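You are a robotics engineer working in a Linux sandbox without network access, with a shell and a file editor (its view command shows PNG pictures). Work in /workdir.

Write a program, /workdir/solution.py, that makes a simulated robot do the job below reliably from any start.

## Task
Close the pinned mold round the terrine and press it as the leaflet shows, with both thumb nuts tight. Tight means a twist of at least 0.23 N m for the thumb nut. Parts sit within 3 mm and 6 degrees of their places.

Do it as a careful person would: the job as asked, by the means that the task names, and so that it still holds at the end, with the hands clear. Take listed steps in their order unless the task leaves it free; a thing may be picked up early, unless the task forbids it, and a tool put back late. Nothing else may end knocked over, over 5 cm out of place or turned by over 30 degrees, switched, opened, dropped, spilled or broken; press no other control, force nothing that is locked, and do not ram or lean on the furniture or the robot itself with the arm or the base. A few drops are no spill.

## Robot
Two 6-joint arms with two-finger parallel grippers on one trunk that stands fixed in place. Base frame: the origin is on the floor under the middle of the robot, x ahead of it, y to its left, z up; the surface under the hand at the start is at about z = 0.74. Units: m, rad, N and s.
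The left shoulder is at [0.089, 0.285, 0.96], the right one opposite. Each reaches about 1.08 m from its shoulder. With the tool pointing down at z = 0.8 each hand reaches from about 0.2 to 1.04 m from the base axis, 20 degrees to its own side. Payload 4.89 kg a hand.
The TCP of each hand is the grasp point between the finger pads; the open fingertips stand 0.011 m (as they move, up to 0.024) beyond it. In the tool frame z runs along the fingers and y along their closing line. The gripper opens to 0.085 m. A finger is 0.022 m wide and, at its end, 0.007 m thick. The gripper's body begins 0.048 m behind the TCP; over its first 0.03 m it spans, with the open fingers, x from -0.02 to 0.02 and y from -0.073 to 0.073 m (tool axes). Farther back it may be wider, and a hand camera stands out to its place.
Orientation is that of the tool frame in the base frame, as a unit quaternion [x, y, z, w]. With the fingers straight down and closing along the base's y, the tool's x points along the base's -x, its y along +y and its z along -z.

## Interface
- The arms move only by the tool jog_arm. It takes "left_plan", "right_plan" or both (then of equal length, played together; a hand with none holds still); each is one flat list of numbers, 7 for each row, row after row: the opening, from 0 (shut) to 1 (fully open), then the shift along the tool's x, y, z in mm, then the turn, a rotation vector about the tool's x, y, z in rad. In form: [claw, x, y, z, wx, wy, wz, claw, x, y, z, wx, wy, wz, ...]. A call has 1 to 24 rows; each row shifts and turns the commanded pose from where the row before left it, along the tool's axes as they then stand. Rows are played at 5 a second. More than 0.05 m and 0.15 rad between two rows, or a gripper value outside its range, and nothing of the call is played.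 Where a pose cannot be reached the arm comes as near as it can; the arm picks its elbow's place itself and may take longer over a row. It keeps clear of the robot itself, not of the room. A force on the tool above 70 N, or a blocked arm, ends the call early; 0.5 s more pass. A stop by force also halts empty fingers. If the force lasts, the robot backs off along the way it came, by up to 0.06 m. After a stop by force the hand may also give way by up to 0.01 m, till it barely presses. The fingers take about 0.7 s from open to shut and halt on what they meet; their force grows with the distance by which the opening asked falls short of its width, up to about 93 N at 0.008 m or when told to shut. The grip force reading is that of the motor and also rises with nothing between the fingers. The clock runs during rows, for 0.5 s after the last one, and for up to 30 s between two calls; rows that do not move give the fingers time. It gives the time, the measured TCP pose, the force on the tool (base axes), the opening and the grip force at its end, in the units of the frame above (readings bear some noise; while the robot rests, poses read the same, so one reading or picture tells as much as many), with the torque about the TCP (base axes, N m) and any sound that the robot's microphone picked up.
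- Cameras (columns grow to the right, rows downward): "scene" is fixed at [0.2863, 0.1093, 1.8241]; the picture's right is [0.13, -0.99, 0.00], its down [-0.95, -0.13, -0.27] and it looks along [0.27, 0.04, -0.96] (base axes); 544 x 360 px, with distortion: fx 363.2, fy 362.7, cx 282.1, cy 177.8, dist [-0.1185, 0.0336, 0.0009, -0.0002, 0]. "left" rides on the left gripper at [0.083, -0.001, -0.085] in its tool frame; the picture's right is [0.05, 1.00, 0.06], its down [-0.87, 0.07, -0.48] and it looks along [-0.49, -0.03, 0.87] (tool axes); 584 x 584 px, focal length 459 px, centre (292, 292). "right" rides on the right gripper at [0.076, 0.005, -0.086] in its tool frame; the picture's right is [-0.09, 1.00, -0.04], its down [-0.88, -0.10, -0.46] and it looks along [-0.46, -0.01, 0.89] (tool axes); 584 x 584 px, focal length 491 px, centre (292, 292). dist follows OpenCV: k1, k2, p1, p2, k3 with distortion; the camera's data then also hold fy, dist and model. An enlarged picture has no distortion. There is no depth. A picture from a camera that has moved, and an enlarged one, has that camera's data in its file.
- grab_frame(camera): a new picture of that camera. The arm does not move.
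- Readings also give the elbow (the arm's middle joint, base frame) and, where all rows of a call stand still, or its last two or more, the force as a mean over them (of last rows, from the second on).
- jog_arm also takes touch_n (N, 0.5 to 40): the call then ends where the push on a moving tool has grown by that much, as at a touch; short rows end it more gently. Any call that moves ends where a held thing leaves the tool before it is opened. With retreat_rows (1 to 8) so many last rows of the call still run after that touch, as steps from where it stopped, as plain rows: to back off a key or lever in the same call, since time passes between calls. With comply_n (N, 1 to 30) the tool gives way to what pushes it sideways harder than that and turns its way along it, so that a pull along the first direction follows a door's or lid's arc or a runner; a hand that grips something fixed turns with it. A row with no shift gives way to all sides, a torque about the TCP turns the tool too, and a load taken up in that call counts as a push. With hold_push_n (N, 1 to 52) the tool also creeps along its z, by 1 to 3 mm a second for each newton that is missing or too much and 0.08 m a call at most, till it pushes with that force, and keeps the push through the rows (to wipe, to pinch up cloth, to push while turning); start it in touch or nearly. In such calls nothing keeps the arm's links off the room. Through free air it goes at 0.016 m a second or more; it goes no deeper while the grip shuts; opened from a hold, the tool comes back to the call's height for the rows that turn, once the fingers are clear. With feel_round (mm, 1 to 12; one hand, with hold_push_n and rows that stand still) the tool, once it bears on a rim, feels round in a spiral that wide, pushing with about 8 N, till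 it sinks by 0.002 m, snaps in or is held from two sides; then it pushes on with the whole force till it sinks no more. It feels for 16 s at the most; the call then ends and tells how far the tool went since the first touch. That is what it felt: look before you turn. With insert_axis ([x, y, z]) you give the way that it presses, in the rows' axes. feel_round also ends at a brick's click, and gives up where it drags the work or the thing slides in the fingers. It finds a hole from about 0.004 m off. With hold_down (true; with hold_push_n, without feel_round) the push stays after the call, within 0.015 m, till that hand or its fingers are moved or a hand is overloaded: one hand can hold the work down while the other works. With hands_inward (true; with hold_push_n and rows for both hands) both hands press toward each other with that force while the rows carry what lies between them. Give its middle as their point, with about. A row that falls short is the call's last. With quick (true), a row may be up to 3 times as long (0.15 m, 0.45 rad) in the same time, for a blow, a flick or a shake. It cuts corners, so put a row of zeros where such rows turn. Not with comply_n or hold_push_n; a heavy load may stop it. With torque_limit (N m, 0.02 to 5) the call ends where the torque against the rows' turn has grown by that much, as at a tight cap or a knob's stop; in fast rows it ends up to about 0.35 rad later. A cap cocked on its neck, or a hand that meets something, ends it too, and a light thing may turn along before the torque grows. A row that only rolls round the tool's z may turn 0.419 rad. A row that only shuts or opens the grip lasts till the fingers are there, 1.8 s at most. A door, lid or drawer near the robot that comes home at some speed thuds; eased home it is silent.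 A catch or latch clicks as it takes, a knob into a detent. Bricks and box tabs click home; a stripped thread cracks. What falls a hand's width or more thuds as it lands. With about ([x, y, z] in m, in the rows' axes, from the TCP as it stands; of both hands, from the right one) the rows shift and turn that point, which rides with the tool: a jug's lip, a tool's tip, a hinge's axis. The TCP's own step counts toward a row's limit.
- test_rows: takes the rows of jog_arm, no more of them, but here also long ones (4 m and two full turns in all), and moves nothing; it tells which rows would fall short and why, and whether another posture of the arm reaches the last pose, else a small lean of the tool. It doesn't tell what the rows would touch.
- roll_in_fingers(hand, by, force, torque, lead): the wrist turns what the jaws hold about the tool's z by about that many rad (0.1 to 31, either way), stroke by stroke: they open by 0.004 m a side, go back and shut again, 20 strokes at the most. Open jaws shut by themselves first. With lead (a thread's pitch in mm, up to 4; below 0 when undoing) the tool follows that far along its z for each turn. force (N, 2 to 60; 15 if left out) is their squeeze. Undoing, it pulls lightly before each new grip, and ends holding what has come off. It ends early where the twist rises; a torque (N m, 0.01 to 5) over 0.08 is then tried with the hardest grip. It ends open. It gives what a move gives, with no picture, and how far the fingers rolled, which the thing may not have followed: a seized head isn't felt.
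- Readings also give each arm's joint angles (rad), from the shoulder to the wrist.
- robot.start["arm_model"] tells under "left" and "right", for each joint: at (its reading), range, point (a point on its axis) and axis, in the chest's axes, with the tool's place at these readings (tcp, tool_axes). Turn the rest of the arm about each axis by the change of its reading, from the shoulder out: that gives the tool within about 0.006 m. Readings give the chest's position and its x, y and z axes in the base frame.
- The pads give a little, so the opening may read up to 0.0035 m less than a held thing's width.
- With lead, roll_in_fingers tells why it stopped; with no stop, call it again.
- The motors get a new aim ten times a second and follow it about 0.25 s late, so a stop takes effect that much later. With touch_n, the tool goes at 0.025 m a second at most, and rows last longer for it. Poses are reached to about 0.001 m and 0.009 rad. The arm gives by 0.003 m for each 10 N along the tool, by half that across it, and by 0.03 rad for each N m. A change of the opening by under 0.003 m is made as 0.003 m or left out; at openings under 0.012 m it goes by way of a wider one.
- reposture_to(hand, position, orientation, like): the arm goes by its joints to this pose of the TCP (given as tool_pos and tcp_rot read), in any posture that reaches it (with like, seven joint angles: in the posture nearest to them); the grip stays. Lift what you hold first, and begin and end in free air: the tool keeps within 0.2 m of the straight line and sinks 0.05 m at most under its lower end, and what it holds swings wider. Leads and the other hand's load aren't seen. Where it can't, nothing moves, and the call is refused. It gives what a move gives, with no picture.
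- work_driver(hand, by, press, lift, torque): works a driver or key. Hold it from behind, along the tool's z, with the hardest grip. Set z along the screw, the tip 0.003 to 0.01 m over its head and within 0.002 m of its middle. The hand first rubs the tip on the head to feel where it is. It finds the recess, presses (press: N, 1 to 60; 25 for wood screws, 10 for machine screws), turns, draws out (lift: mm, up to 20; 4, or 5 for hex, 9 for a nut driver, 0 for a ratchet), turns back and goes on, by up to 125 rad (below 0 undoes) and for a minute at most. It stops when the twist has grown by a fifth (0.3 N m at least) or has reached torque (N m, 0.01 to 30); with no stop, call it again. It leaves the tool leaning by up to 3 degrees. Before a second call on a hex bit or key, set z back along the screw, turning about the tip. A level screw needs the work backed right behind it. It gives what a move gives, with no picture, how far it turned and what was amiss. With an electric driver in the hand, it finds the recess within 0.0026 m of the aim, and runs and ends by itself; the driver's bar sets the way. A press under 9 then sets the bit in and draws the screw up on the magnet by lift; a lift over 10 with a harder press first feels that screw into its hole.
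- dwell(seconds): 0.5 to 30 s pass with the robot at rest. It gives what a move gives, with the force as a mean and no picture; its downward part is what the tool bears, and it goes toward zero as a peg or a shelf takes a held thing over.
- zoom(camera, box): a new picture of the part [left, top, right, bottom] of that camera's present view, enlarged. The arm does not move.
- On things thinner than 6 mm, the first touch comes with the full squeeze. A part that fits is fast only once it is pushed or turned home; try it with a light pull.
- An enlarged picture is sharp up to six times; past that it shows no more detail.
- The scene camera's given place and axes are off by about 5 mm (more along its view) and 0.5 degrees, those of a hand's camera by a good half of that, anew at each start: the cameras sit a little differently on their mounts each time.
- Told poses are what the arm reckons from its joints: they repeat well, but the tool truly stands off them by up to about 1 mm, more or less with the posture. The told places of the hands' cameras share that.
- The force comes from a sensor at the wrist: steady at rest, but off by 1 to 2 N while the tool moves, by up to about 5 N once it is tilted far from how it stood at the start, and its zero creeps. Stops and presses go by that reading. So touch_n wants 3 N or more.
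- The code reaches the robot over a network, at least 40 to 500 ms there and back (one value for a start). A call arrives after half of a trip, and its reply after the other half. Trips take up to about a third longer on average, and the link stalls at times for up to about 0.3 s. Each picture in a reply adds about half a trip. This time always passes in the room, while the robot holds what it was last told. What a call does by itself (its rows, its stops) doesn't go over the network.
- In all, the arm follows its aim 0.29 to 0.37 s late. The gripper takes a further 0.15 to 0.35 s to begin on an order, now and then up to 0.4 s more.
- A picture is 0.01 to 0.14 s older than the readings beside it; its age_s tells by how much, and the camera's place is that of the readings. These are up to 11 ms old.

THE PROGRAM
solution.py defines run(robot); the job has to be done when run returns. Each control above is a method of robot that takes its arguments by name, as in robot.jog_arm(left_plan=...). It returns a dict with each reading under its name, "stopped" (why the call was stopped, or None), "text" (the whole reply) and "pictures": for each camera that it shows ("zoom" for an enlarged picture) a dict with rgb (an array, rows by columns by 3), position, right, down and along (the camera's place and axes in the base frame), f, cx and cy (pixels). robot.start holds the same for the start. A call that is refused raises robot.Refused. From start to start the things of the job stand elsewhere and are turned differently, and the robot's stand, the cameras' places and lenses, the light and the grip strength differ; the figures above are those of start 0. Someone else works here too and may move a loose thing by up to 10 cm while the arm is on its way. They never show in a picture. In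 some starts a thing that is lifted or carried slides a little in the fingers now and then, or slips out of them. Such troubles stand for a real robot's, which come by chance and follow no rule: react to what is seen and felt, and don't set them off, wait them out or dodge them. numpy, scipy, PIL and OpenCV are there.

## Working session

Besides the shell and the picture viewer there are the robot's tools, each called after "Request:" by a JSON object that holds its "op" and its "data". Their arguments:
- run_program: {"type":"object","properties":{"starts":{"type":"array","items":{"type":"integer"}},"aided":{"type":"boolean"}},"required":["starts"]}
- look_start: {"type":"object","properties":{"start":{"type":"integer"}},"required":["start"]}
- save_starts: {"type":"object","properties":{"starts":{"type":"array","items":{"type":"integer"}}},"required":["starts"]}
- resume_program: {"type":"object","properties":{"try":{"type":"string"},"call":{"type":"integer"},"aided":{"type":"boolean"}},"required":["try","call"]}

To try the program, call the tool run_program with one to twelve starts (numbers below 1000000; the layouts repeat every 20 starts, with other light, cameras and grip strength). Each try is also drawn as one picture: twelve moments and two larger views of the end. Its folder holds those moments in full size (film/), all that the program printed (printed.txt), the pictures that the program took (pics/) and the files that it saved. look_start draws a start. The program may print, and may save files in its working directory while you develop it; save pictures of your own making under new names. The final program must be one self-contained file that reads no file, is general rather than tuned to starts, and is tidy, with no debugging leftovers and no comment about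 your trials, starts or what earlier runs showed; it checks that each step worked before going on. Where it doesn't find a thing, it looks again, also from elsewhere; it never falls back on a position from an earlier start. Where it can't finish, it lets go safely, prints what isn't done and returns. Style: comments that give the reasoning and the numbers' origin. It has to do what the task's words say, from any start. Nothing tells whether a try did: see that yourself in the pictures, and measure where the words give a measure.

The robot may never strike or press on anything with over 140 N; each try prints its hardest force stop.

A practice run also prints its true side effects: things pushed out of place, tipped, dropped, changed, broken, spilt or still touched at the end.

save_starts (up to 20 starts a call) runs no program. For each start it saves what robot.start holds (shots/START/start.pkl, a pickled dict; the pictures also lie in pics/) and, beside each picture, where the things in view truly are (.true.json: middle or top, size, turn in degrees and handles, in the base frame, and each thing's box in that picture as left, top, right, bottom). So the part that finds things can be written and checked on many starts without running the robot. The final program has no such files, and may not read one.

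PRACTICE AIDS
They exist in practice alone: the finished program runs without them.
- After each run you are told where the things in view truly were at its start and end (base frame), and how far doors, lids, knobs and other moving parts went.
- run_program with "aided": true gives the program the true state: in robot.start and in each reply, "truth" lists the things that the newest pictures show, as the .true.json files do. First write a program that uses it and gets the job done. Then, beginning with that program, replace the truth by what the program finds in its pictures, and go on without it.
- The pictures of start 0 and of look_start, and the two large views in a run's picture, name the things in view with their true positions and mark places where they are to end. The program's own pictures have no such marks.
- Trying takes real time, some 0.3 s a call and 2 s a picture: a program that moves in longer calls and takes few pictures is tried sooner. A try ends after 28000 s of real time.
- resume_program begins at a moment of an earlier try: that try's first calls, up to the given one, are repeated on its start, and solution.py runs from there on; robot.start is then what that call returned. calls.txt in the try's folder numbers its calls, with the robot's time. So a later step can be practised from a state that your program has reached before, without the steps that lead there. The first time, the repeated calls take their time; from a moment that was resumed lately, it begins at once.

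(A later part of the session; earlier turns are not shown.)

```bash
cd /workdir && cat src/f*.py src/g*.py
```

```text
# ---------------------------------------------------------------------------
# Moving
# ---------------------------------------------------------------------------

FULL_OPENING = 85.0
BLOCKED = 100.0
# By robot.start["arm_model"] the wrist lies 242 mm behind the TCP, 134 mm beside the arm's plane
# and 100 mm beyond the forearm's end.
WRIST = (0, 0, -242)


class Setback(Exception):
    """Something did not go as planned; the step may be tried again."""


class Hand:
    """One arm with its gripper and its camera."""

    def __init__(self, robot, name):
        self.robot, self.name, self.side = robot, name, 1 if name == "left" else -1
        start = robot.start
        self.shoulder = 1000 * (np.array(start["chest position"]) + start["arm_model"][name]["point"][0])
        # The load is what the fingers hold, with its pose in the tool frame.
        self.asked, self.load = FULL_OPENING, None
        self.read(start)
        self.told_mount = inverse(self.pose) @ camera_pose(start["pictures"][name])
        # The task gives a hand camera's error as about 3 mm, more along its view, and 0.3 degrees.
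        self.mount = Unknown(self.told_mount, [3, 3, 7, 0.006, 0.006, 0.006])

    def read(self, reply):
        self.pose = shift(*1000 * np.array(reply[f"{self.name}_tool_pos"]))
        self.pose[:3, :3] = Rotation.from_quat(reply[f"{self.name}_tcp_rot"]).as_matrix()
        self.opening = 1000 * reply[f"{self.name}_opening"]
        self.stopped = reply["stopped"] or ""
        # The thinnest part, a wall, keeps the fingers over 3 mm apart. On the terrine they are not told to shut,
        # and that light grip is at times reported as lost while it holds: there its weight of 4 to 7 N decides.
        unladen = "left the tool" in self.stopped and reply[f"{self.name}_wrist_force"][2] > -2.5
        if self.load and (unladen if self.load.kind == "terrine" else self.opening < 1.5):
            lost, self.load = self.load, None
            raise Setback(f"the {lost.kind} slipped out of the fingers")
        return reply

    def body(self, pose=None, opening=None):
        shapes = hand_shapes(self.opening if opening is None else opening, self.told_mount[:3, 3])
        return Body("hand", shapes, self.pose if pose is None else pose)

    def azimuth(self, pose):
        wrist = apply(pose, WRIST) - self.shoulder
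        return np.arctan2(wrist[1], wrist[0]) + self.side * np.arcsin(min(134 / norm(wrist[:2]), 1))

    def wrist_joints(self, pose):
        azimuth, last = self.azimuth(pose), apply(pose, WRIST)
        across = np.array([-np.sin(azimuth), np.cos(azimuth), 0])
        middle = last - 100 * unit(np.cross(pose[:3, 2], across))
        return np.array([middle + 134 * self.side * across, middle, last])

    def reaches(self, pose):
        """A quick check that keeps short of the stretched arm (817 mm), the wrist's stop (3.05 rad) and the straight wrist."""
        joints, arm = self.wrist_joints(pose), turn(z=-self.azimuth(pose))
        forearm_end, (outward, across, up) = apply(arm, joints[0] - self.shoulder), apply(arm, pose[:3, 2])
        roll = np.arccos(np.clip(unit(joints[1] - joints[2]) @ pose[:3, 0], -1, 1))
        return (forearm_end[0] > 150 and norm(forearm_end) < 803 and max(abs(self.winding(pose)), roll) < 2.9
                and abs(across) < 0.87 and outward > -0.6 and up < 0.1)

    def winding(self, pose):
        """The tool's turn about the vertical, counted from the arm's plane."""
        upright = pose @ DOWN
        return wrap(np.arctan2(upright[1, 0] - upright[0, 1], upright[0, 0] + upright[1, 1]) - self.azimuth(pose))

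    def way(self, start, goal, step, swing):
        """Poses on the straight line, at most step mm and swing rad apart, that never turn through the wrist's stop."""

        def numbers(pose):
            heading = self.azimuth(pose) + self.winding(pose)
            return np.array([*pose[:3, 3], *rotvec(pose @ DOWN @ turn(z=-heading))[:2], heading])

        first, last = numbers(start), numbers(goal)
        for count in itertools.count(int(max(norm(last[:3] - first[:3]) / step, norm(last[3:] - first[3:]) / swing)) + 2):
            poses = [shift(*at[:3]) @ turn(*at[3:5]) @ turn(z=at[5]) @ DOWN for at in np.linspace(first, last, count)]
            if all(norm(rotvec(inverse(before) @ after)) <= swing for before, after in zip(poses, poses[1:])):
                return poses[1:]

    def rows(self, goals, step, swing):
        rows, last = [], self.pose
        for goal in goals:
            for pose in self.way(last, goal, step, swing):
                move, last = inverse(last) @ pose, pose
                rows.append([self.asked / FULL_OPENING, *move[:3, 3], *rotvec(move)])
        return rows

    def plan(self, rows):
        return {f"{self.name}_plan": [float(number) for row in rows for number in row]}

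    def play(self, rows, **options):
        """Plays the rows, 24 to a call, and tells whether they all ran."""
        for first in range(0, len(rows), 24):
            if self.read(self.robot.jog_arm(**self.plan(rows[first:first + 24]), **options))["stopped"]:
                return False
        return True

    def move(self, goals, step, swing, **options):
        """Tells whether the whole way ran. It goes on after a false report that the load is lost."""
        for _ in range(8):
            if self.play(self.rows(goals, step, swing), **options) or "left the tool" not in self.stopped:
                break
            goals = goals[-1:]
        return not self.stopped

    def go(self, pose, step=48.0):
        """Moves through free air."""
        for _ in range(3):
            if not self.move([pose], step, 0.148):
                raise Setback(f"the {self.name} hand was stopped: {self.stopped}")
            if norm(self.pose[:3, 3] - pose[:3, 3]) < 5:
                return
        raise Setback(f"the {self.name} arm fell short")

    def feel(self, *poses, step, force):
        """Moves until the push has grown by a force, and tells whether it did."""
        return not self.move(poses, step, 0.04, touch_n=force)

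    def approach(self, *poses):
        """Moves near things, where nothing should be in the way but a touch must do no harm."""
        if self.feel(*poses, step=5, force=6):
            raise Setback(f"the {self.name} hand met something on its way")

    def open_to(self, opening):
        self.asked = float(np.clip(opening, 0, FULL_OPENING))
        for _ in range(4):
            if self.play([[self.asked / FULL_OPENING, 0, 0, 0, 0, 0, 0]] * 2):
                break

    def look(self, point=None, radius=None):
        """A picture without distortion: all that the camera sees, or what lies within a radius of a point."""
        picture = self.robot.start["pictures"][self.name]
        size = np.array(np.shape(picture["rgb"])[1::-1])
        box = [0, 0, *size]
        if point is not None:
            seen = apply(inverse(self.pose @ self.mount()), point)
            half = min(radius * picture["f"] / seen[2], size.min() / 2)
            middle = np.clip(seen[:2] / seen[2] * picture["f"] + size / 2, half, size - half)
            box = [*(middle - half), *(middle + half)]
        return View(self.robot.zoom(camera=self.name, box=[int(side) for side in box])["pictures"]["zoom"], self)

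    def aimed(self, point, heading, slant, distance):
        """The pose whose camera looks at a point from the side that heading names, slant rad off the vertical."""
        mount = self.mount()
        turned = turn(z=heading + np.pi) @ DOWN @ turn(y=-np.arcsin(mount[0, 2]) - slant)
        return shift(*(point - apply(turned @ mount, [0, 0, distance]))) @ turned

    def crowding(self, pose, opening, points):
        """A cost that grows as the hand, coming down, passes closer to any of the points."""
        # The wrist's joints are about 65 mm in radius; only a leaning hand brings them low.
        for joint in self.wrist_joints(pose):
            if np.any(norm(points[points[:, 2] > joint[2] - 75, :2] - joint[:2]) < 75):
                return BLOCKED
        body, cost = self.body(pose, opening), 0
        points = points[(norm(points[:, :2] - pose[:2, 3]) < 250) & (points[:, 2] > pose[2, 3] - 80)]
        for gap, price in ((10, 0.3), (5, 0.7), (2.5, 2), (1, 6), (0, BLOCKED)):
            points = points[body.lands_on(points, gap, way_out(pose, 150)[:3, 3])]
            if not len(points):
                break
            cost = price
        return cost


# ---------------------------------------------------------------------------
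# What stands on the table, and how the hands get about over it
# ---------------------------------------------------------------------------

# Large parts come first: a small one is not looked for on them, where their holes would pass for it.
STOCK = {"bar": 1, "rack": 1, "plate": 1, "terrine": 1, "long wall": 2, "short wall": 2, "pin": 4, "nut": 2, "spacer": 2}
# The patch of the table that the arms reach, as its middle and half its sides.
PATCH = (650, 0), (450, 660)
DISCORD = np.array([1, 1, 1, 0.001, 0.001, 0.002])


class Bench:
    def __init__(self, robot):
        self.hands = [Hand(robot, "left"), Hand(robot, "right")]
        self.size, self.shapes, self.table = 1.0, make_shapes(1.0), 740.0
        self.base, self.loose, self.placed = None, [], []
        # Points on the things that are no parts of the press, on flat things' edges, and where parts have stood.
        self.clutter, self.marks, self.stands = np.zeros((0, 3)), None, []
        self.surveys, self.discord = 0, None
        # What has failed is not the first choice again: the tool's poses of all grips, and places that proved empty.
        self.tried, self.empty = [], []
        # A part that has left a hand and is not known to be in its seat, as it was when last held.
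        self.stray = None
        # The hand that is holding a part out to the other one, if any.
        self.giver = None

    def other(self, hand):
        return self.hands[hand is self.hands[0]]

    def bodies(self, but=None):
        return [body for body in [self.base, *self.loose, *self.placed] if body is not but]

    def parts(self, kind):
        return [part for part in self.loose if part.kind == kind]

    def sized(self, seat):
        return shift(*(self.size - 1) * seat[:3, 3]) @ seat

    def count_placed(self, part, seat):
        self.stray = None
        self.loose.remove(part)
        self.placed.append(part.at(lambda: self.base.pose @ seat))

    def obstacles(self, but=None):
        """Points on the upper edges of all that a hand must not touch."""
        return np.vstack([self.clutter, *(body.tops() for body in self.bodies(but))])

    def buried(self, points):
        """Whether any of the points lies in a part, or in the table by more than a survey errs."""
        return points[:, 2].min() < self.table - 2.5 or any(body.covers(points, 0).any() for body in self.bodies())

    def suits(self, hand, pose, rise):
        """Whether a hand gets to a pose and straight up from it, with its camera and wrist (65 mm in radius) off the table."""
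        if not (hand.reaches(pose) and hand.reaches(shift(z=rise) @ pose)):
            return False
        bulk = np.vstack([shape.corners() for shape in hand.body().shapes[-5:]])
        return min(apply(pose, bulk)[:, 2].min(), hand.wrist_joints(pose)[:, 2].min() - 75) > self.table + 10

    def aloft(self, hand, pose, extra=0):
        """The pose above, where the hand and its load clear the studs by 20 mm, drawn in as far as the arm needs."""
        hanging = pose[2, 3] - apply(pose @ hand.load.pose, hand.load.corners())[:, 2].min() if hand.load else 0
        rise = max(self.table + STUD_TOP * self.size + 20 + max(hanging, 30) + extra - pose[2, 3], 0)
        inward = unit(hand.shoulder[:2] - pose[:2, 3])
        return max((shift(*way * inward, rise) @ pose for way in range(0, 200, 5)), key=hand.reaches)

    def travel(self, hand, goal):
        """Up and across to above a goal, by a higher way if tall things stand near the low one."""

        def bumps(pose):
            return (hand.crowding(shift(z=-15) @ pose, hand.asked, self.clutter) > 0
                    or hand.load and hand.load.at(shift(z=-15) @ pose @ hand.load.pose).lands_on(self.clutter, 15).any())

        start = shift(z=max(goal[2, 3] - hand.pose[2, 3], 0) if self.giver else 0) @ hand.pose
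        for extra in (0, 50, 100, 150):
            route = [self.aloft(hand, pose, extra) for pose in (start, goal)]
            if not any(bumps(pose) for pose in hand.way(*route, 30, 0.3)):
                break
        for pose in [*route, self.aloft(hand, goal)]:
            if apart(pose, hand.pose) > 3.5:
                hand.go(pose)

    def lookout(self, hand):
        """Where a free hand watches from: on its own side, square to the mold, aimed so high that it sees over its fingers."""
        middle, square = apply(self.base.pose, [0, 0, 150]), yaw_of(self.base.pose) + np.pi / 2
        headings = sorted(hand.side * np.radians(np.arange(55, 130, 10)), key=lambda way: abs(wrap(way - square, np.pi)))
        return max((hand.aimed(middle, heading, 1.1, 470) for heading in headings), key=hand.reaches)

    def watch(self, hand):
        # The watching arm's readings are off by up to 1 mm against those of the working one.
        pose, self.discord = self.lookout(hand), Unknown(np.eye(4), DISCORD)
        if norm(pose[:3, 3] - hand.pose[:3, 3]) > 30:
            hand.asked = FULL_OPENING
            self.travel(hand, pose)

    def stand_by(self, hand):
        self.travel(hand, shift(420, 400 * hand.side, self.table + 340) @ DOWN)

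    def sweep(self):
        """Pairs of pictures from 470 mm over the table, which overlap by half. The far ones lean out to take in tall things."""
        # Each new survey looks from a little elsewhere.
        aside = (0, -40, 40)[self.surveys % 3]
        self.surveys += 1

        def station(hand, x, y):
            camera = shift(x + aside, hand.side * (y + aside), self.table + 470) @ turn(y=-0.25 * (x > 700))
            return camera @ hand.aimed(np.zeros(3), -hand.side * np.pi / 2, 0, 0)

        for hand in sorted(self.hands, key=lambda hand: -hand.side * hand.pose[1, 3]):
            hand.asked = FULL_OPENING
            self.travel(hand, station(hand, 400, 420))
        views = []
        for hand, (x, y), half in itertools.product(
                self.hands, ((600, 420), (790, 420), (790, 140), (600, 140), (400, 140), (400, 420)), (17, -17)):
            hand.go(station(hand, x + half, y - half))
            views.append(hand.look())
        return views

    def find_base(self, views):
        """On a coarse chart, since at first neither its size, the table's height nor the cameras' errors are known."""
        chart, options = Chart(views, *PATCH, 4), []
        for size in (self.size,) if self.base else (0.94, 1.0, 1.06):
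            base = Body("base", make_shapes(size)["base"], None)
            for votes, pose in chart.candidates(Body("base", base.shapes[:2], UPRIGHT), self.table, 3):
                place = Unknown(pose, [10, 10, 1, 0, 0, 0.1] if self.base else [10, 10, 10, 0, 0, 0.1, 0.03])
                lines = outlines(views, [base.at(place)])
                if lines:
                    fit(lines, [place], (8, 8, 6, 6, 4, 4, 3, 2))
                    score, grown = votes + match(lines), size * (1 + place.offset[6])
                    place.offset[6] = 0
                    options.append((score, grown, place()))
        return max(options, key=lambda option: option[0])[1:]

    def circle_base(self):
        """Views of the base from all round: steep ones that also show the finger pads, and flat ones."""
        middle, steep, flat = apply(self.base.pose, [0, 0, 50]), [], []
        for hand in self.hands:
            self.watch(self.other(hand))
            for heading in (3.6, 0.5):
                poses = [hand.aimed(middle, hand.side * heading, slant, 430) for slant in (0.4, 0.2, 0, -0.2)]
                self.travel(hand, max(poses, key=hand.reaches))
                steep.append(hand.look())
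            flat.append(self.other(hand).look(middle, 190))
            self.watch(hand)
        return steep, flat

    def calibrate(self, steep, flat):
        """Fits the base, its size and both cameras' mounts."""
        views, mounts = steep + flat, [hand.mount for hand in self.hands]
        for mount in mounts:
            pads = [Outline(view, view.pads(), []) for view in steep]
            scan(pads, mount, {0: 6, 1: 6, 2: 12})
            fit(pads, [mount])
        # Each view first finds the base by itself; tied to the others too early, it could settle one edge off.
        for view in views:
            view.error = Unknown(np.eye(4), [10, 10, 10, 0.02, 0.02, 0.02], shift(z=450))
            search([view], [self.base], [], [view.error], [{0: play, 1: play, 2: 2 * play} for play in (6, 15)])
        base = Unknown(self.base.pose, [10, 10, 10, 0.001, 0.001, 0.1, 0.03])
        for play in (3, 1, 0.4):
            for view in views:
                view.error.spread[:6] = [play] * 3 + [play / 600] * 3
            lines = outlines(views, [self.base.at(base)]) + [Outline(view, view.pads(), []) for view in steep]
            fit(lines, [base, *mounts, *(view.error for view in views)], (2, 1.5, 1, 0.8))
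        if min(match([line]) for line in lines) < FOUND:
            self.base = None
            for mount in mounts:
                mount.offset[:] = 0
            raise Setback("the base of the press was not found")
        size, base.offset[6] = self.size * (1 + base.offset[6]), 0
        self.set_base(size, base())

    def set_base(self, size, pose):
        self.size, self.shapes, self.table = size, make_shapes(size), pose[2, 3]
        self.base = Body("base", self.shapes["base"], pose)

    def refine(self, part, views, play):
        """Moves a loose part's pose onto its pictures, by up to play mm, and gives its outlines."""
        # The terrine and the plate may rest on the edge of a board, pins lean in their rack, and what fell may lie on anything.
        rise, tilt = {"terrine": (2.5, 0.05), "plate": (2.5, 0.05), "pin": (1.5, 0.02)}.get(part.kind, (1.5, 0.003))
        spin, scans = 0.1 if SYMMETRY[part.kind] else 0, []
        if tilt_of(part.pose) > 0.09 or self.giver:
            rise, tilt, spin, scans = 4, 0.1, 0.1, [{2: 5, 3: 0.13, 4: 0.13}]
        pose = Unknown(part.pose, [play, play, rise, tilt, tilt, spin], inverse(part.pose) @ shift(*part.middle()))
        others = self.bodies(part) + ([self.giver.body()] if self.giver else [])
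        search(views, [part.at(pose)], others, [pose], [{0: play, 1: play} | ({5: play / 100} if spin else {}), *scans])
        part.pose = pose()
        return outlines(views, [part], others)

    def on_table(self, chart, model):
        """Likely poses for a part that rests on the table, on a board or in the rack."""
        rests, poses = FALLEN.get(model.kind, []), []
        if model.kind == "pin":
            poses += [rack.pose @ shift(self.size * x, 0, self.size * RACK_FLOOR)
                      for rack in self.parts("rack") for x in RACK_HOLES]
        else:
            rests = [UPRIGHT, *rests]
        for rest, board in itertools.product(rests, (0, 8)):
            found = chart.candidates(model.resting(rest), self.table + board, STOCK[model.kind] + 3, self.loose)
            poses += [pose for _, pose in found]
        return poses

    def on_others(self, views, part):
        """Likely poses for a stray part that has come to rest in a seat, or on or against other parts."""
        # Parts bounce and roll by up to about 150 mm.
        chart = Chart(views, part.middle()[:2], 150 + norm(part.corners()).max(), 1.4, self.bodies())
        heights = np.arange(self.table, max([self.table + 40, *(body.tops()[:, 2].max() + 8 for body in self.placed)]), 8)
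        found = [option for slant in slants(part.kind) for z in heights for option in chart.candidates(part.resting(slant), z, 4)]
        skeleton = np.vstack([part.at(UPRIGHT).edges(np.full(3, 1000 * side), 8)[0] for side in SIDES])

        def rests_there(pose):
            points = apply(pose, skeleton)
            return (any(body.covers(points, 5).any() for body in self.bodies())
                    and np.any([body.covers(points, -1) for body in self.bodies()], 0).mean() < 0.1)

        poses = (pose for _, pose in sorted(found, key=lambda option: -option[0]) if rests_there(pose))
        return [self.base.pose @ self.sized(seat) for seat in SEATS[part.kind]] + list(itertools.islice(poses, 40))

    def adopt(self, views, parts, count, known):
        """Adds the likeliest of some parts of one kind to the loose ones; known are the places of that kind so far."""
        explained, options = outlines(views, self.bodies()), []
        features = {view: [line.features() for line in explained if line.view is view] for view in views}
        trees = {view: KDTree(np.vstack([np.zeros(4), *features[view]])) for view in views}
        for part in parts:
            lines = self.refine(part, views, 2.5)
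            for line in lines:
                line.leave_out(trees[line.view])
            lines = [line for line in lines if len(line.points) >= 4]
            # Chance edges seldom agree in many views, and a part most likely stands upright, or near where it was.
            score = match(lines) - 0.3 / max(len(lines), 1)
            way = min((norm((part.middle() - body.middle())[:2]) for body in known), default=150 * tilt_of(part.pose))
            doubt = min(way, 300) / 1500 + 0.15 * sum(norm(part.middle() - place) < 15 for place in self.empty)
            if score > 0.75 * FOUND:
                options.append((score - doubt, part))
        for _, part in sorted(options, key=lambda option: -option[0]):
            if count and self.has_room(part):
                self.loose.append(part)
                count -= 1

    def find_parts(self, views):
        """A stray part comes last, when all that it might lie on is known."""
        chart, before, self.loose = Chart(views, *PATCH, 1.4), self.loose, []
        strays = [self.stray] if self.stray else []
        for kind, count in STOCK.items():
            model, known = Body(kind, self.shapes[kind], None), [body for body in before if body.kind == kind]
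            count -= sum(body.kind == kind for body in self.placed + strays)
            if count:
                self.adopt(views, map(model.at, [body.pose for body in known] + self.on_table(chart, model)), count, known)
        for part in strays:
            self.adopt(views, map(part.at, self.on_table(chart, part) + self.on_others(views, part)), 1, strays)
        self.marks = np.vstack([chart.marks(4 * np.round(self.table / 4) + board) for board in (0, 8)])
        self.stands = self.stands or [body.now()[:2, 3] for body in self.bodies()]

    def has_room(self, part):
        """Whether most of a part lies clear of the bodies found before it. One that lies over its like is an echo of it."""
        points = part.rims(4)[0]
        covered = [body.covers(points - [0, 0, 50], 2) if body.kind == part.kind else body.covers(points, 0)
                   for body in self.bodies()]
        return np.any(covered, 0).mean() < 0.3

    def find_clutter(self, views):
        points = np.vstack([relief(first, second, self.table) for first, second in zip(views[::2], views[1::2])])
        # A true edge fills a 6 mm cell with points and goes on in the cells beside it; a false match stands alone.
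        cells, counts = np.unique(np.round(points / 6), axis=0, return_counts=True)
        points = 6 * cells[counts >= 8]
        # Gleams on bare metal seem to float above it.
        for body, (above, around) in itertools.product(self.bodies(), ((0, 18), (100, 5))):
            points = points[~body.covers(points - [0, 0, above], around)]
        self.clutter = points[KDTree(points).query_ball_point(points, 20, return_length=True) >= 6]

    def survey(self):
        views, first = self.sweep(), self.base is None
        self.set_base(*self.find_base(views[::2]))
        if first:
            self.find_clutter(views)
            self.calibrate(*self.circle_base())
        self.find_parts(views[::2])
        self.find_clutter(views)

    def bare_places(self, kind):
        """Upright poses at the roomiest places in easy reach. Between two things there is surely table."""
        places = [shift(*(first + share * (second - first)), self.table)
                  for first, second in itertools.combinations(self.stands, 2) for share in (0.1, 0.3, 0.5, 0.7, 0.9)]
        places = [place for place in places if any(hand.reaches(place @ shift(80) @ DOWN) for hand in self.hands)]
        yaws = np.arange(0, 2 * np.pi / (SYMMETRY[kind] or 12) - 0.01, np.pi / 6)
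        poses = np.array([[place @ turn(z=yaw) for yaw in yaws] for place in places])
        rims = Body(kind, self.shapes[kind], UPRIGHT).rims(15)[0]
        feet = np.array([[apply(pose, rims)[:, :2] for pose in row] for row in poses])
        # The fingers want 30 mm more room from what stands up; a handful of marks is only grain.
        room = np.minimum(KDTree(self.obstacles()[:, :2]).query(feet)[0] - 30, KDTree(self.marks).query(feet, [15])[0][..., 0] - 15)
        room = room.min(-1)
        return [pose for index in np.argsort(-room.max(1))[:6] for pose in poses[index][room[index] > 0]]

    def examine(self, hand, part, pose, scans, jumps=()):
        """Finds the base, and a part in the hand or on the base, in the same two pictures, so that errors cancel."""
        views = [hand.look(), self.other(hand).look(apply(self.base.pose, [0, 0, 85]), 180 * self.size)]
        hand.pose, views[1].error = views[0].tool, self.discord
        level = shift(*self.base.pose[:2, 3], self.table) @ turn(z=yaw_of(self.base.pose))
        base = Unknown(level, [2, 2, 0.7, 0.0007, 0.0007, 0.02])
        bodies = [part.at(lambda: (views[0].tool if hand.load else base()) @ pose()), self.base.at(base)]
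        others = [body for body in self.placed if body is not part] + [hand.body()]
        scans_of_base = [{0: play, 1: play, 5: play / 150} for play in (2, 12)]
        if search(views, bodies[1:], others + bodies[:1], [base, self.discord], scans_of_base) < FOUND:
            raise Setback("the base is not where it was")
        if search(views, bodies, others, [pose, base, self.discord], scans, jumps) < 0.75 * FOUND:
            raise Setback(f"the {part.kind} is not where it should be")
        # While the watching arm rests, its error changes little.
        self.base.pose, self.discord = base(), Unknown(self.discord(), 0.3 * DISCORD)
        return pose()
```

```bash
cd /workdir && cat src/h*.py
```

```text
# ---------------------------------------------------------------------------
# The job
# ---------------------------------------------------------------------------

# How far above its seat a part first meets what guides it.
ENTRY = {"terrine": 0, "long wall": PAD_TOP - PLATE_TOP, "short wall": WALL_HEIGHT + 3, "pin": PIN_SHAFT,
         "plate": PLATE_TOP + WALL_HEIGHT + PIN_HEAD - PAD_TOP - TERRINE_HEIGHT, "bar": STUD_TOP - SHOULDER,
         "spacer": STUD_TOP - SHOULDER - BAR_HEIGHT, "nut": STUD_TOP - SHOULDER - BAR_HEIGHT - SPACER_HEIGHT}

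# A short wall has under 1 mm of play and no chamfer, so it goes in askew: rolled, one lower corner after the
# other passes between the long walls; pitched, its knuckles pass their ends. Rows: x, y, height, roll, pitch.
ASKEW = [(0, -1.5, 68, -0.08, 0), (0, -1.5, 62.5, -0.08, 0), (0, 1.3, 61.5, -0.08, 0), (0, 1.3, 57.5, -0.08, 0),
         (0, 0, 52, 0, 0), (-0.7, 0, 38, 0, 0.06), (-0.7, 0, 27, 0, 0.06), (0.3, 0, 18, 0, 0)]

# Where a part can be held: the point between the pads, how far the fingers may reach below it, the part's
# width there, the room that the open fingers leave, the directions they can close in, a cost, which grows
# with the way from the part's centre of mass, and how far over its seat the part has to be let go.
Hold = collections.namedtuple("Hold", "point below width room closings cost drop", defaults=[0, 0])
BY_X, BY_Y, BY_Z = ([axis, -axis] for axis in np.eye(3))
YAWS = np.radians(np.arange(0, 360, 30))
ANY_WAY = [turn(z=yaw)[:3, 1] for yaw in YAWS]
HOLDS = {
    "terrine": [Hold((0, 0, 31), 16, 58, 24, BY_Y)],
    # A long wall stands only 8 mm over the terrine, too little for a safe hold. Held 11.5 mm deep,
    # it is let go once its foot is in the slot, and slides down the rest.
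    "long wall": [Hold((x, 0, 56), 5.5, 3.6, 12, BY_Y, abs(x) / 50, 4.3) for x in (0, -25, 25)]
    + [Hold((0, 0, 58.5), 3.3, 3.6, 12, BY_Y, 5)],
    "short wall": [Hold((6, 33 * side, 54), 8, 16, 10, BY_Y) for side in SIDES]
    + [Hold((-9.3, 11 * side, 58.5), 3.3, 3.6, 12, BY_X, 2) for side in SIDES],
    "pin": [Hold((0, 0, 78), 9, 13.8, 10, ANY_WAY)],
    "plate": [Hold((0, 0, 28), 10, 16, 14, BY_Y)],
    "bar": [Hold((x, 0, 7), 5, 24, 14, BY_Y, abs(x) / 50) for x in (0, -25, 25, -50, 50)],
    "spacer": [Hold((0, 0, 7), 5, 22, 12, ANY_WAY)],
    "nut": [Hold((0, 0, 11.5), 8.5, 32, 12, ANY_WAY[::2])],
}
# These do for a part that has fallen or is hemmed in. They leave its usual hold free for the other hand.
SPARE_HOLDS = {
    "terrine": [],
    "long wall": [Hold((x * side, 0, z), below, width, room, closings, x / 50 - below / 3) for side in SIDES
                  for x, z, below, width, room, closings in (
                      (45, 31, 5, 62, 12, BY_Z), (70, 31, 5, 62, 12, BY_Z), (102, 15.2, 4, 30.5, 8, BY_Z),
                      (98, 15.2, -3.2, 30.5, 8, BY_Z), (55, 52, 8, 3.6, 10, BY_Y), (78, 52, 8, 3.6, 10, BY_Y))],
    "short wall": [Hold((0, 33 * side, 44), 6, 16, 10, BY_Y) for side in SIDES]
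    + [Hold((-9.3, 0, 14), below, 62.6, 12, BY_Y, 5 - below / 3) for below in (7, 1.3)],
    "pin": [Hold((0, 0, z), 1.5 + z / 16, 5, 8, BY_Y, (45 - z) / 20) for z in (45, 30, 15)],
    "plate": [Hold((x * end, 23 * side, 4), 8, 8, 10, BY_Z, x / 50) for x in (50, 72) for end in SIDES for side in SIDES],
    "bar": [Hold((x * side, 0, 6), below, width, 10, closings, x / 50) for x in (80, 105, 130) for side in SIDES
            for below, width, closings in ((4, 24, BY_Y), (8, 12, BY_Z))],
    "spacer": [Hold((0, 0, 12.5), 9, 22, 10, BY_Y)],
    "nut": [Hold((0, 0, z), below, 33, 10, BY_Y, 3 - below / 4) for z, below in ((15, 12), (8, 8))],
}
# These are too small for two hands, but settle on their feet from a tilt of up to 39 degrees.
SQUAT = ("spacer", "nut")
LEANS = np.radians([0, -10, 10, -20, 20, -32, 32])

# The studs' pitch, and how far a nut is turned on before the fingers first let go of it.
PITCH, FIRST_TURN = 2.0, 4.0
# Half as much again as the 0.23 N m that count as tight.
TORQUE = 0.35


class Grip:
    """One way to hold a part: the tool's pose in the part's frame, and the openings that go with it."""

    def __init__(self, size, hold, closing, lean, up=(0, 0, 1)):
        self.width, self.drop = size * hold.width, size * hold.drop
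        self.opening = min(self.width + hold.room, FULL_OPENING)
        # A leaning finger, 22 mm wide, reaches deepest with a corner.
        beyond = (size * hold.below - 11 * abs(np.sin(lean))) / np.cos(lean)
        self.pinch = shift(z=fingertip(self.width) - beyond)
        plumb, across = shift(*size * np.array(hold.point)), unit(np.cross(up, closing))
        plumb[:3, :3] = np.column_stack([across, closing, np.cross(across, closing)])
        self.tool = plumb @ turn(y=lean) @ inverse(self.pinch)
        self.cost = 3 * abs(lean) + hold.cost

    def tips(self):
        """Points 2 mm inside the open fingers' ends, in the tool frame."""
        return [(x, side * (self.opening / 2 + 3), fingertip(self.opening) - 2) for x in (-7, 7) for side in SIDES]

    def squared(self, held):
        """The nearest pose in the hand that flat pads allow: the part can only slide two ways and swivel."""
        off = inverse(self.pinch) @ held @ self.tool @ self.pinch
        return self.pinch @ shift(off[0, 3], 0, off[2, 3]) @ turn(y=rotvec(off)[1]) @ inverse(self.tool @ self.pinch)


class Transfer:
    """One part's way, in one hand and one grip, to its goal in the base's frame."""

    def __init__(self, bench, hand, part, grip, goal):
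        self.bench, self.hand, self.part, self.grip, self.goal = bench, hand, part, grip, goal

    def confirm(self, views, play):
        """Looks at the part once more, since someone may have moved it."""
        views.append(self.hand.look())
        place, lines = self.part.middle(), self.bench.refine(self.part, views, play)
        if match([line for line in lines if line.view is views[-1]]) < FOUND:
            self.bench.empty.append(place)
            raise Setback(f"the {self.part.kind} is not where it was")

    def over_part(self, height):
        pose = self.part.pose @ self.grip.tool
        return way_out(pose, height) @ pose

    def grasp(self, views):
        hand, part, grip = self.hand, self.part, self.grip
        self.bench.tried.append(self.over_part(0))
        hand.asked = FULL_OPENING
        self.bench.travel(hand, self.over_part(max(80, self.bench.table + 190 - self.over_part(0)[2, 3])))
        self.confirm(views, 8)
        # The second look is from where the fingertips are 15 mm over the part.
        height = apply(part.pose, part.corners())[:, 2].max() + 15 + fingertip(0) - self.over_part(0)[2, 3]
        hand.asked = grip.opening
        hand.approach(self.over_part(height))
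        self.confirm(views, 2)
        # On the last millimetres the fingertips may touch what a thin part lies on.
        if hand.feel(self.over_part(height - 10), self.over_part(0), step=5, force=6):
            if hand.pose[2, 3] > self.over_part(3)[2, 3]:
                raise Setback(f"the {hand.name} hand met something on its way")
            hand.go(shift(z=2.5) @ hand.pose)
        # The terrine is squeezed just enough to carry it; all else is rigid and gets the full grip.
        hand.open_to(grip.width - 3.5 if part.kind == "terrine" else 0)
        if abs(hand.opening - grip.width) > min(6, grip.width / 2):
            raise Setback(f"the fingers did not close on the {part.kind}")
        hand.load, self.bench.stray = part.at(grip.squared(inverse(hand.pose) @ part.pose)), None

    def take(self):
        hand, part, grip = self.hand, self.part, self.grip
        self.bench.watch(self.bench.other(hand))
        self.grasp([])
        # Slowly and straight at first, which draws a pin out of its rack.
        hand.go(shift(z=60) @ hand.pose, step=12)
        if part.kind == "terrine":
            loaf, squeeze = part.shapes[0], [1, hand.opening / grip.width, 1]
            hand.load.shapes = [Box(loaf.low * squeeze, loaf.high * squeeze, loaf.radius, False)]

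    def take_from(self, giver):
        """Takes the part out of the other hand, which then backs away along its fingers."""
        views = [giver.look()]
        giver.pose = views[0].tool
        self.grasp(views)
        giver.load = None
        giver.open_to(giver.opening + 16)
        giver.go(giver.pose @ shift(z=-70), step=20)
        self.bench.stand_by(giver)

    def over_goal(self, x=0, y=0, height=0, roll=0, pitch=0):
        return self.bench.base.pose @ self.goal @ shift(x, y, height) @ turn(roll, pitch) @ inverse(self.hand.load.pose)

    def held_off(self):
        """How far the part in the hand is beside its goal, and how high over it."""
        off = offsets(self.bench.base.pose @ self.goal, self.part, self.hand.pose @ self.hand.load.pose)
        return norm(off[:, :2]).max(), off[:, 2].mean()

    def measure(self):
        """Finds how the part sits in the fingers."""
        bench, hand, load = self.bench, self.hand, self.hand.load
        held = self.grip.squared(load.pose)
        # The taller a part is, the nearer its rim it is held, and the more it can sway between the pads.
        sway, spin = load.corners()[:, 2].max() / 6000, 0.1 if load.kind == "nut" else 0.01
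        pose = Unknown(held, [3, 0.4, 3, sway, 0.08, spin], inverse(held) @ self.grip.pinch)
        scans = [{0: play, 2: play, 4: play / 50} for play in (0.5, 2.5, 8)]
        slides = [{2: down, 4: swivel} for swivel in (0, 0.2, -0.2) for down in (0, 12, 24) if down or swivel]
        load.pose = bench.examine(hand, load, pose, scans, slides)
        # A part that has swivelled makes the hand lean over the seat, where there may be no room for that.
        put = self.over_goal()
        if norm(rotvec(load.pose @ self.grip.tool)) > 0.15:
            if not hand.reaches(put) or hand.crowding(put, hand.opening, bench.obstacles(self.part)) >= BLOCKED:
                raise Setback(f"the {load.kind} has swivelled too far in the fingers")

    def line_up(self, height):
        """Brings the part to a height over its goal, until a look finds that it has not slid on the way."""
        for _ in range(4):
            self.hand.approach(self.over_goal(height=height + 6), self.over_goal(height=height))
            self.measure()
            if self.held_off()[0] < 1.5:
                break

    def lower(self, x, y):
        """Lowers the part, a little aside of the measured line, until it rests on something."""
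        hand, kind, size = self.hand, self.part.kind, self.bench.size
        entry = size * ENTRY[kind]
        if kind == "terrine":
            # Half the 7 N that would dent it.
            return hand.feel(self.over_goal(height=-3), step=1, force=3.5)
        if self.grip.drop:
            return hand.feel(self.over_goal(x, y, self.grip.drop), step=1, force=3.5)
        way = [self.over_goal(x, y, entry - 4)]
        if kind == "short wall":
            way = [self.over_goal(x + row[0], y + row[1], size * row[2], *row[3:]) for row in ASKEW]
        if not hand.feel(*way, step=1.5, force=5) and kind != "nut":
            hand.feel(self.over_goal(x, y, -5), step=3, force=6 if kind == "plate" else 10)

    def start_thread(self):
        """Turns the nut on under a light push, and tells by a pull whether the thread has taken it."""
        hand, stud = self.hand, self.bench.base.pose @ self.goal
        poses = [stud @ turn(z=-angle) @ inverse(stud) @ hand.pose for angle in np.arange(0.14, FIRST_TURN, 0.14)]
        hand.play(hand.rows(poses, 48, 0.148), hold_push_n=5, insert_axis=[float(way) for way in -hand.pose[2, :3]])
        pressed = hand.pose
        # The arm gives 0.3 mm a newton: 1.5 mm take the push off, and as much again makes a pull of 5 N.
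        hand.go(shift(z=1.5) @ pressed)
        taken = hand.feel(shift(z=8) @ pressed, step=0.5, force=4)
        if taken:
            hand.go(shift(z=1.5) @ pressed)
        return taken

    def put_in(self):
        hand, kind = self.hand, self.part.kind
        self.bench.travel(hand, self.over_goal())
        self.bench.watch(self.bench.other(hand))
        self.measure()
        # Close over its hole, the hole's rim would pass for a pin's tip.
        height = self.bench.size * ENTRY[kind] + (22 if kind == "pin" else 5)
        # The lowest ledge that a part can catch on is 3.5 mm over its seat; for a pin it is 6 mm, and a stud has none.
        home = {"pin": 3.5, "spacer": 6}.get(kind, max(2, self.grip.drop + 1))
        for x, y in ((0, 0), (0, 0), (0, 0.8), (0, -0.8), (0.8, 0), (-0.8, 0), (0, 1.5), (0, -1.5), (1.5, 0), (-1.5, 0)):
            self.line_up(height)
            self.lower(x, y)
            if self.start_thread() if kind == "nut" else self.held_off()[1] < home:
                return
            hand.go(shift(z=height - self.held_off()[1]) @ hand.pose, step=8)
        raise Setback(f"the {kind} does not go in")

    def let_go(self):
        bench, hand = self.bench, self.hand
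        hand.load, bench.stray = None, bench.stray or self.part.at(hand.pose @ inverse(self.grip.tool))
        hand.open_to(max(self.grip.width, hand.opening) + 7)
        rise = bench.aloft(hand, shift(z=25) @ hand.pose)[2, 3] - hand.pose[2, 3]
        hand.go(bench.aloft(hand, way_out(hand.pose, rise) @ hand.pose), step=20)

    def put_back(self):
        """Leaves the hand empty and clear, with the part in its place on the table if the fingers still have it."""
        try:
            if self.hand.load:
                pose = self.part.pose @ inverse(self.hand.load.pose)
                self.bench.travel(self.hand, pose)
                if not self.hand.feel(shift(z=60) @ pose, shift(z=12) @ pose, step=4, force=5):
                    self.hand.feel(shift(z=-12) @ pose, step=1, force=3.5)
        finally:
            self.let_go()

    def set_aside(self):
        try:
            self.take()
            self.part.pose = self.bench.base.pose @ self.goal
        finally:
            self.put_back()

    def inspect(self, seat):
        """Where the part stays once it is let go. The terrine surely lies flat."""
        flat = self.part.kind == "terrine"
        guess = Unknown(self.goal, [3, 3, 0.3, 0, 0, 0.05]) if flat else Unknown(seat, [1.5, 1.5, 1, 0.02, 0.02, 0.02])
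        seat = self.bench.examine(self.hand, self.part, guess, [{0: play, 1: play, 5: play / 150} for play in (2, 6)])
        if not sits_in(self.goal, self.part, seat):
            raise Setback(f"the {self.part.kind} did not stay in its place")
        return seat

    def carry_out(self):
        bench, part = self.bench, self.part
        try:
            if not self.hand.load:
                self.take()
            self.put_in()
        except Setback:
            self.put_back()
            raise
        part.pose = self.hand.pose @ self.hand.load.pose
        self.let_go()
        bench.count_placed(part, self.inspect(inverse(bench.base.pose) @ part.pose))


def offsets(goal, part, pose):
    """The ways from the places of a part's corners in a goal to where they are."""
    off, corners = inverse(goal) @ pose, part.corners()
    if SYMMETRY[part.kind] not in (1, 2):
        off = off @ turn(z=-yaw_of(off))
    return apply(off, corners) - corners


def alike(kind, seat):
    """The poses in which a part fills a seat equally well."""
    turns = SYMMETRY[kind] or 12
    return [seat @ turn(z=2 * np.pi * index / turns) for index in range(turns)]


def sits_in(seat, part, pose):
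    """The task allows 3 mm. The terrine gets less, since the walls come down 3 mm from it; a nut is run down later."""
    beside, above = {"terrine": (2.2, 3), "nut": (3, STUD_TOP)}.get(part.kind, (3, 2.6))
    return any(norm(off[:, :2]).max() < beside and np.abs(off[:, 2]).max() < above
               for off in (offsets(goal, part, pose) for goal in alike(part.kind, seat)))


def grips_for(size, part, spare):
    """The usual grips, if the part is fairly upright; with spare also all others that it offers from above."""
    up = part.pose[2, :3]
    holds = [(hold, (0, 0, 1)) for hold in HOLDS[part.kind] if up[2] > 0.85] + [(hold, up) for hold in SPARE_HOLDS[part.kind] if spare]
    return [Grip(size, hold, closing, lean, top) for hold, top in holds for lean in LEANS
            for closing in hold.closings if abs(closing @ up) < 0.7]


def choose(bench, parts, seats, spare=False):
    """The cheapest part, hand, grip and turn of a seat: upright, on the hand's own side and clear of all else."""
    options, points = [], {part: bench.obstacles(part) for part in parts}
    for part, hand in itertools.product(parts, (hand for hand in bench.hands if hand is not bench.giver)):
        # A part that stands on the base is in the way of its like.
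        cost = max(-hand.side * part.pose[1, 3], 0) / 60 - 10 * bench.base.covers(part.middle()[None] * [1, 1, 0], 0)[0]
        options += [(cost + grip.cost, part, hand, grip) for grip in grips_for(bench.size, part, spare)]
    watchers = {hand: unit(bench.lookout(bench.other(hand))[:2, 3] - bench.base.pose[:2, 3]) for hand in bench.hands}
    lowest, best = BLOCKED / 2, None
    for cost, part, hand, grip in sorted(options, key=lambda option: option[0]):
        take = part.pose @ grip.tool
        if cost > lowest or not bench.suits(hand, take, 60) or bench.buried(apply(take, grip.tips())):
            continue
        cost += hand.crowding(take, grip.opening, bench.giver.body().tops() if bench.giver else points[part])
        for goal in (goal for seat in seats for goal in alike(part.kind, seat)):
            put = bench.base.pose @ goal @ shift(z=grip.drop) @ grip.tool
            # The two cameras tell most, and the fingers hide least, with some 120 degrees between their views.
            total = cost + 0.5 * abs(put[:2, 0] @ watchers[hand] + 0.45) + 0.05 * abs(hand.winding(put) - hand.winding(take))
            total += max(-hand.side * apply(put, WRIST)[1], 0) / 200 + 4 * tilt_of(goal)
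            room_to_turn = spare or part.kind != "nut" or hand.winding(put) > FIRST_TURN - 2.7
            if total < lowest and room_to_turn and bench.suits(hand, put, 150):
                total += hand.crowding(put, grip.width + 7, points[part])
                if total < lowest:
                    lowest, best = total, Transfer(bench, hand, part, grip, goal)
    return best


def hand_over(bench, kind, seat):
    """One hand picks up a fallen part and holds it upright, high in front of the robot, where the other hand takes it."""
    meetings = [inverse(bench.base.pose) @ shift(520, 0, bench.table + 300) @ turn(z=yaw) for yaw in YAWS]
    fallen = [part for part in bench.parts(kind) if tilt_of(part.pose) > 1 and kind not in SQUAT]
    giving = choose(bench, fallen, meetings[:12 // (SYMMETRY[kind] or 12)], spare=True)
    if giving is None:
        return None
    giver, part, taking = giving.hand, giving.part, None
    lying = part.at(part.pose)
    try:
        giving.take()
        bench.stand_by(bench.other(giver))
        bench.travel(giver, giving.over_goal())
        bench.giver, part.pose = giver, giver.pose @ giver.load.pose
        taking = choose(bench, [part], [seat])
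        if taking is None:
            raise Setback(f"the other hand cannot take the {kind} over")
        taking.take_from(giver)
    except Setback:
        part.pose = lying.pose
        if taking:
            taking.let_go()
            bench.stand_by(taking.hand)
        giving.put_back()
        raise
    finally:
        bench.giver = None
    # Should it have to be put back, it is stood where it lay.
    part.pose = shift(*lying.middle()[:2], bench.table) @ turn(z=yaw_of(part.pose))
    return taking


def detour(bench, kind, seat):
    """Looks again. If still no grip suits both a part's place and its seat, it is set down where it can be taken better."""
    bench.survey()
    if bench.parts(kind) and choose(bench, bench.parts(kind), [seat]) is None:
        rests = [turn(y=0.5)] * (kind in SQUAT) + FALLEN.get(kind, [])[:2]
        poses = [UPRIGHT] + [turn(z=yaw) @ bench.parts(kind)[0].resting(rest).pose for rest in rests for yaw in YAWS[::3]]
        places = [inverse(bench.base.pose) @ place @ pose for place in bench.bare_places(kind) for pose in poses]
        transfer = choose(bench, bench.parts(kind), places, spare=True)
        if transfer:
            transfer.set_aside()
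    return choose(bench, bench.parts(kind), [seat])


def fit_part(bench, kind, seat):
    # After a setback the part may prove to be in its seat after all.
    for part in bench.parts(kind):
        if sits_in(bench.base.pose @ seat, part, part.pose):
            bench.count_placed(part, inverse(bench.base.pose) @ part.pose)
            return
    transfer = hand_over(bench, kind, seat) or choose(bench, bench.parts(kind), [seat]) or detour(bench, kind, seat)
    if transfer is None:
        raise Setback(f"no {kind} was found that a hand can get at")
    transfer.carry_out()


def tighten(bench, kind, seat):
    """Runs a started nut down its stud, centring the hand anew between calls, since the base may creep."""
    nut = min((body for body in bench.placed if body.kind == kind),
              key=lambda body: norm((body.now() - bench.base.pose @ seat)[:2, 3]))
    hand, grip = bench.hands[int(nut.now()[1, 3] < 0)], Grip(bench.size, HOLDS[kind][0], BY_Y[0], 0)
    height = (inverse(bench.base.pose @ seat) @ nut.now())[2, 3]

    def around():
        return shift(*apply(bench.base.pose @ seat, [0, 0, height])) @ grip.tool

    def measured():
        pose = Unknown(seat @ shift(z=height), [0.5, 0.5, 3, 0, 0, 1])
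        spins = [{5: spin} for spin in np.radians([20, -20, 10, -10, 30])]
        return bench.examine(hand, nut, pose, [{2: 2}, {2: 16}], spins)[2, 3] - seat[2, 3]

    bench.watch(bench.other(hand))
    hand.asked = grip.opening
    bench.travel(hand, shift(z=50) @ around())
    height = measured()
    try:
        # The stud has about 50 rad of thread, and a call rolls about 16.
        for _ in range(7):
            hand.approach(around())
            before = hand.pose[2, 3]
            hand.read(hand.robot.roll_in_fingers(hand=hand.name, by=31, force=20, torque=TORQUE, lead=PITCH))
            tight = "rose to the torque" in hand.stopped
            height -= before - hand.pose[2, 3]
            hand.open_to(grip.opening)
            height = measured()
            if tight and height < 2.5:
                return
        raise Setback("a thumb nut does not come tight")
    finally:
        hand.go(shift(z=60) @ hand.pose, step=20)


def run(robot):
    bench = Bench(robot)
    jobs = [(fit_part, kind, seat) for kind, seats in SEATS.items() for seat in seats]
    jobs += [(tighten, kind, seat) for _, kind, seat in jobs if kind == "nut"]
    setbacks, unsure = 0, True
    while jobs and setbacks < 5:
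        work, kind, seat = jobs[0]
        try:
            if unsure:
                bench.survey()
            work(bench, kind, bench.sized(seat))
        except (Setback, robot.Refused) as trouble:
            print(f"Setback: {trouble}")
            setbacks, unsure = setbacks + 1, True
        else:
            setbacks, unsure = 0, False
            del jobs[0]
    if jobs:
        print("Not done:", ", ".join(f"{'tighten' if work is tighten else 'fit'} {kind}" for work, kind, _ in jobs))
    else:
        print("The mold is closed and pressed, and both thumb nuts are tight.")
```

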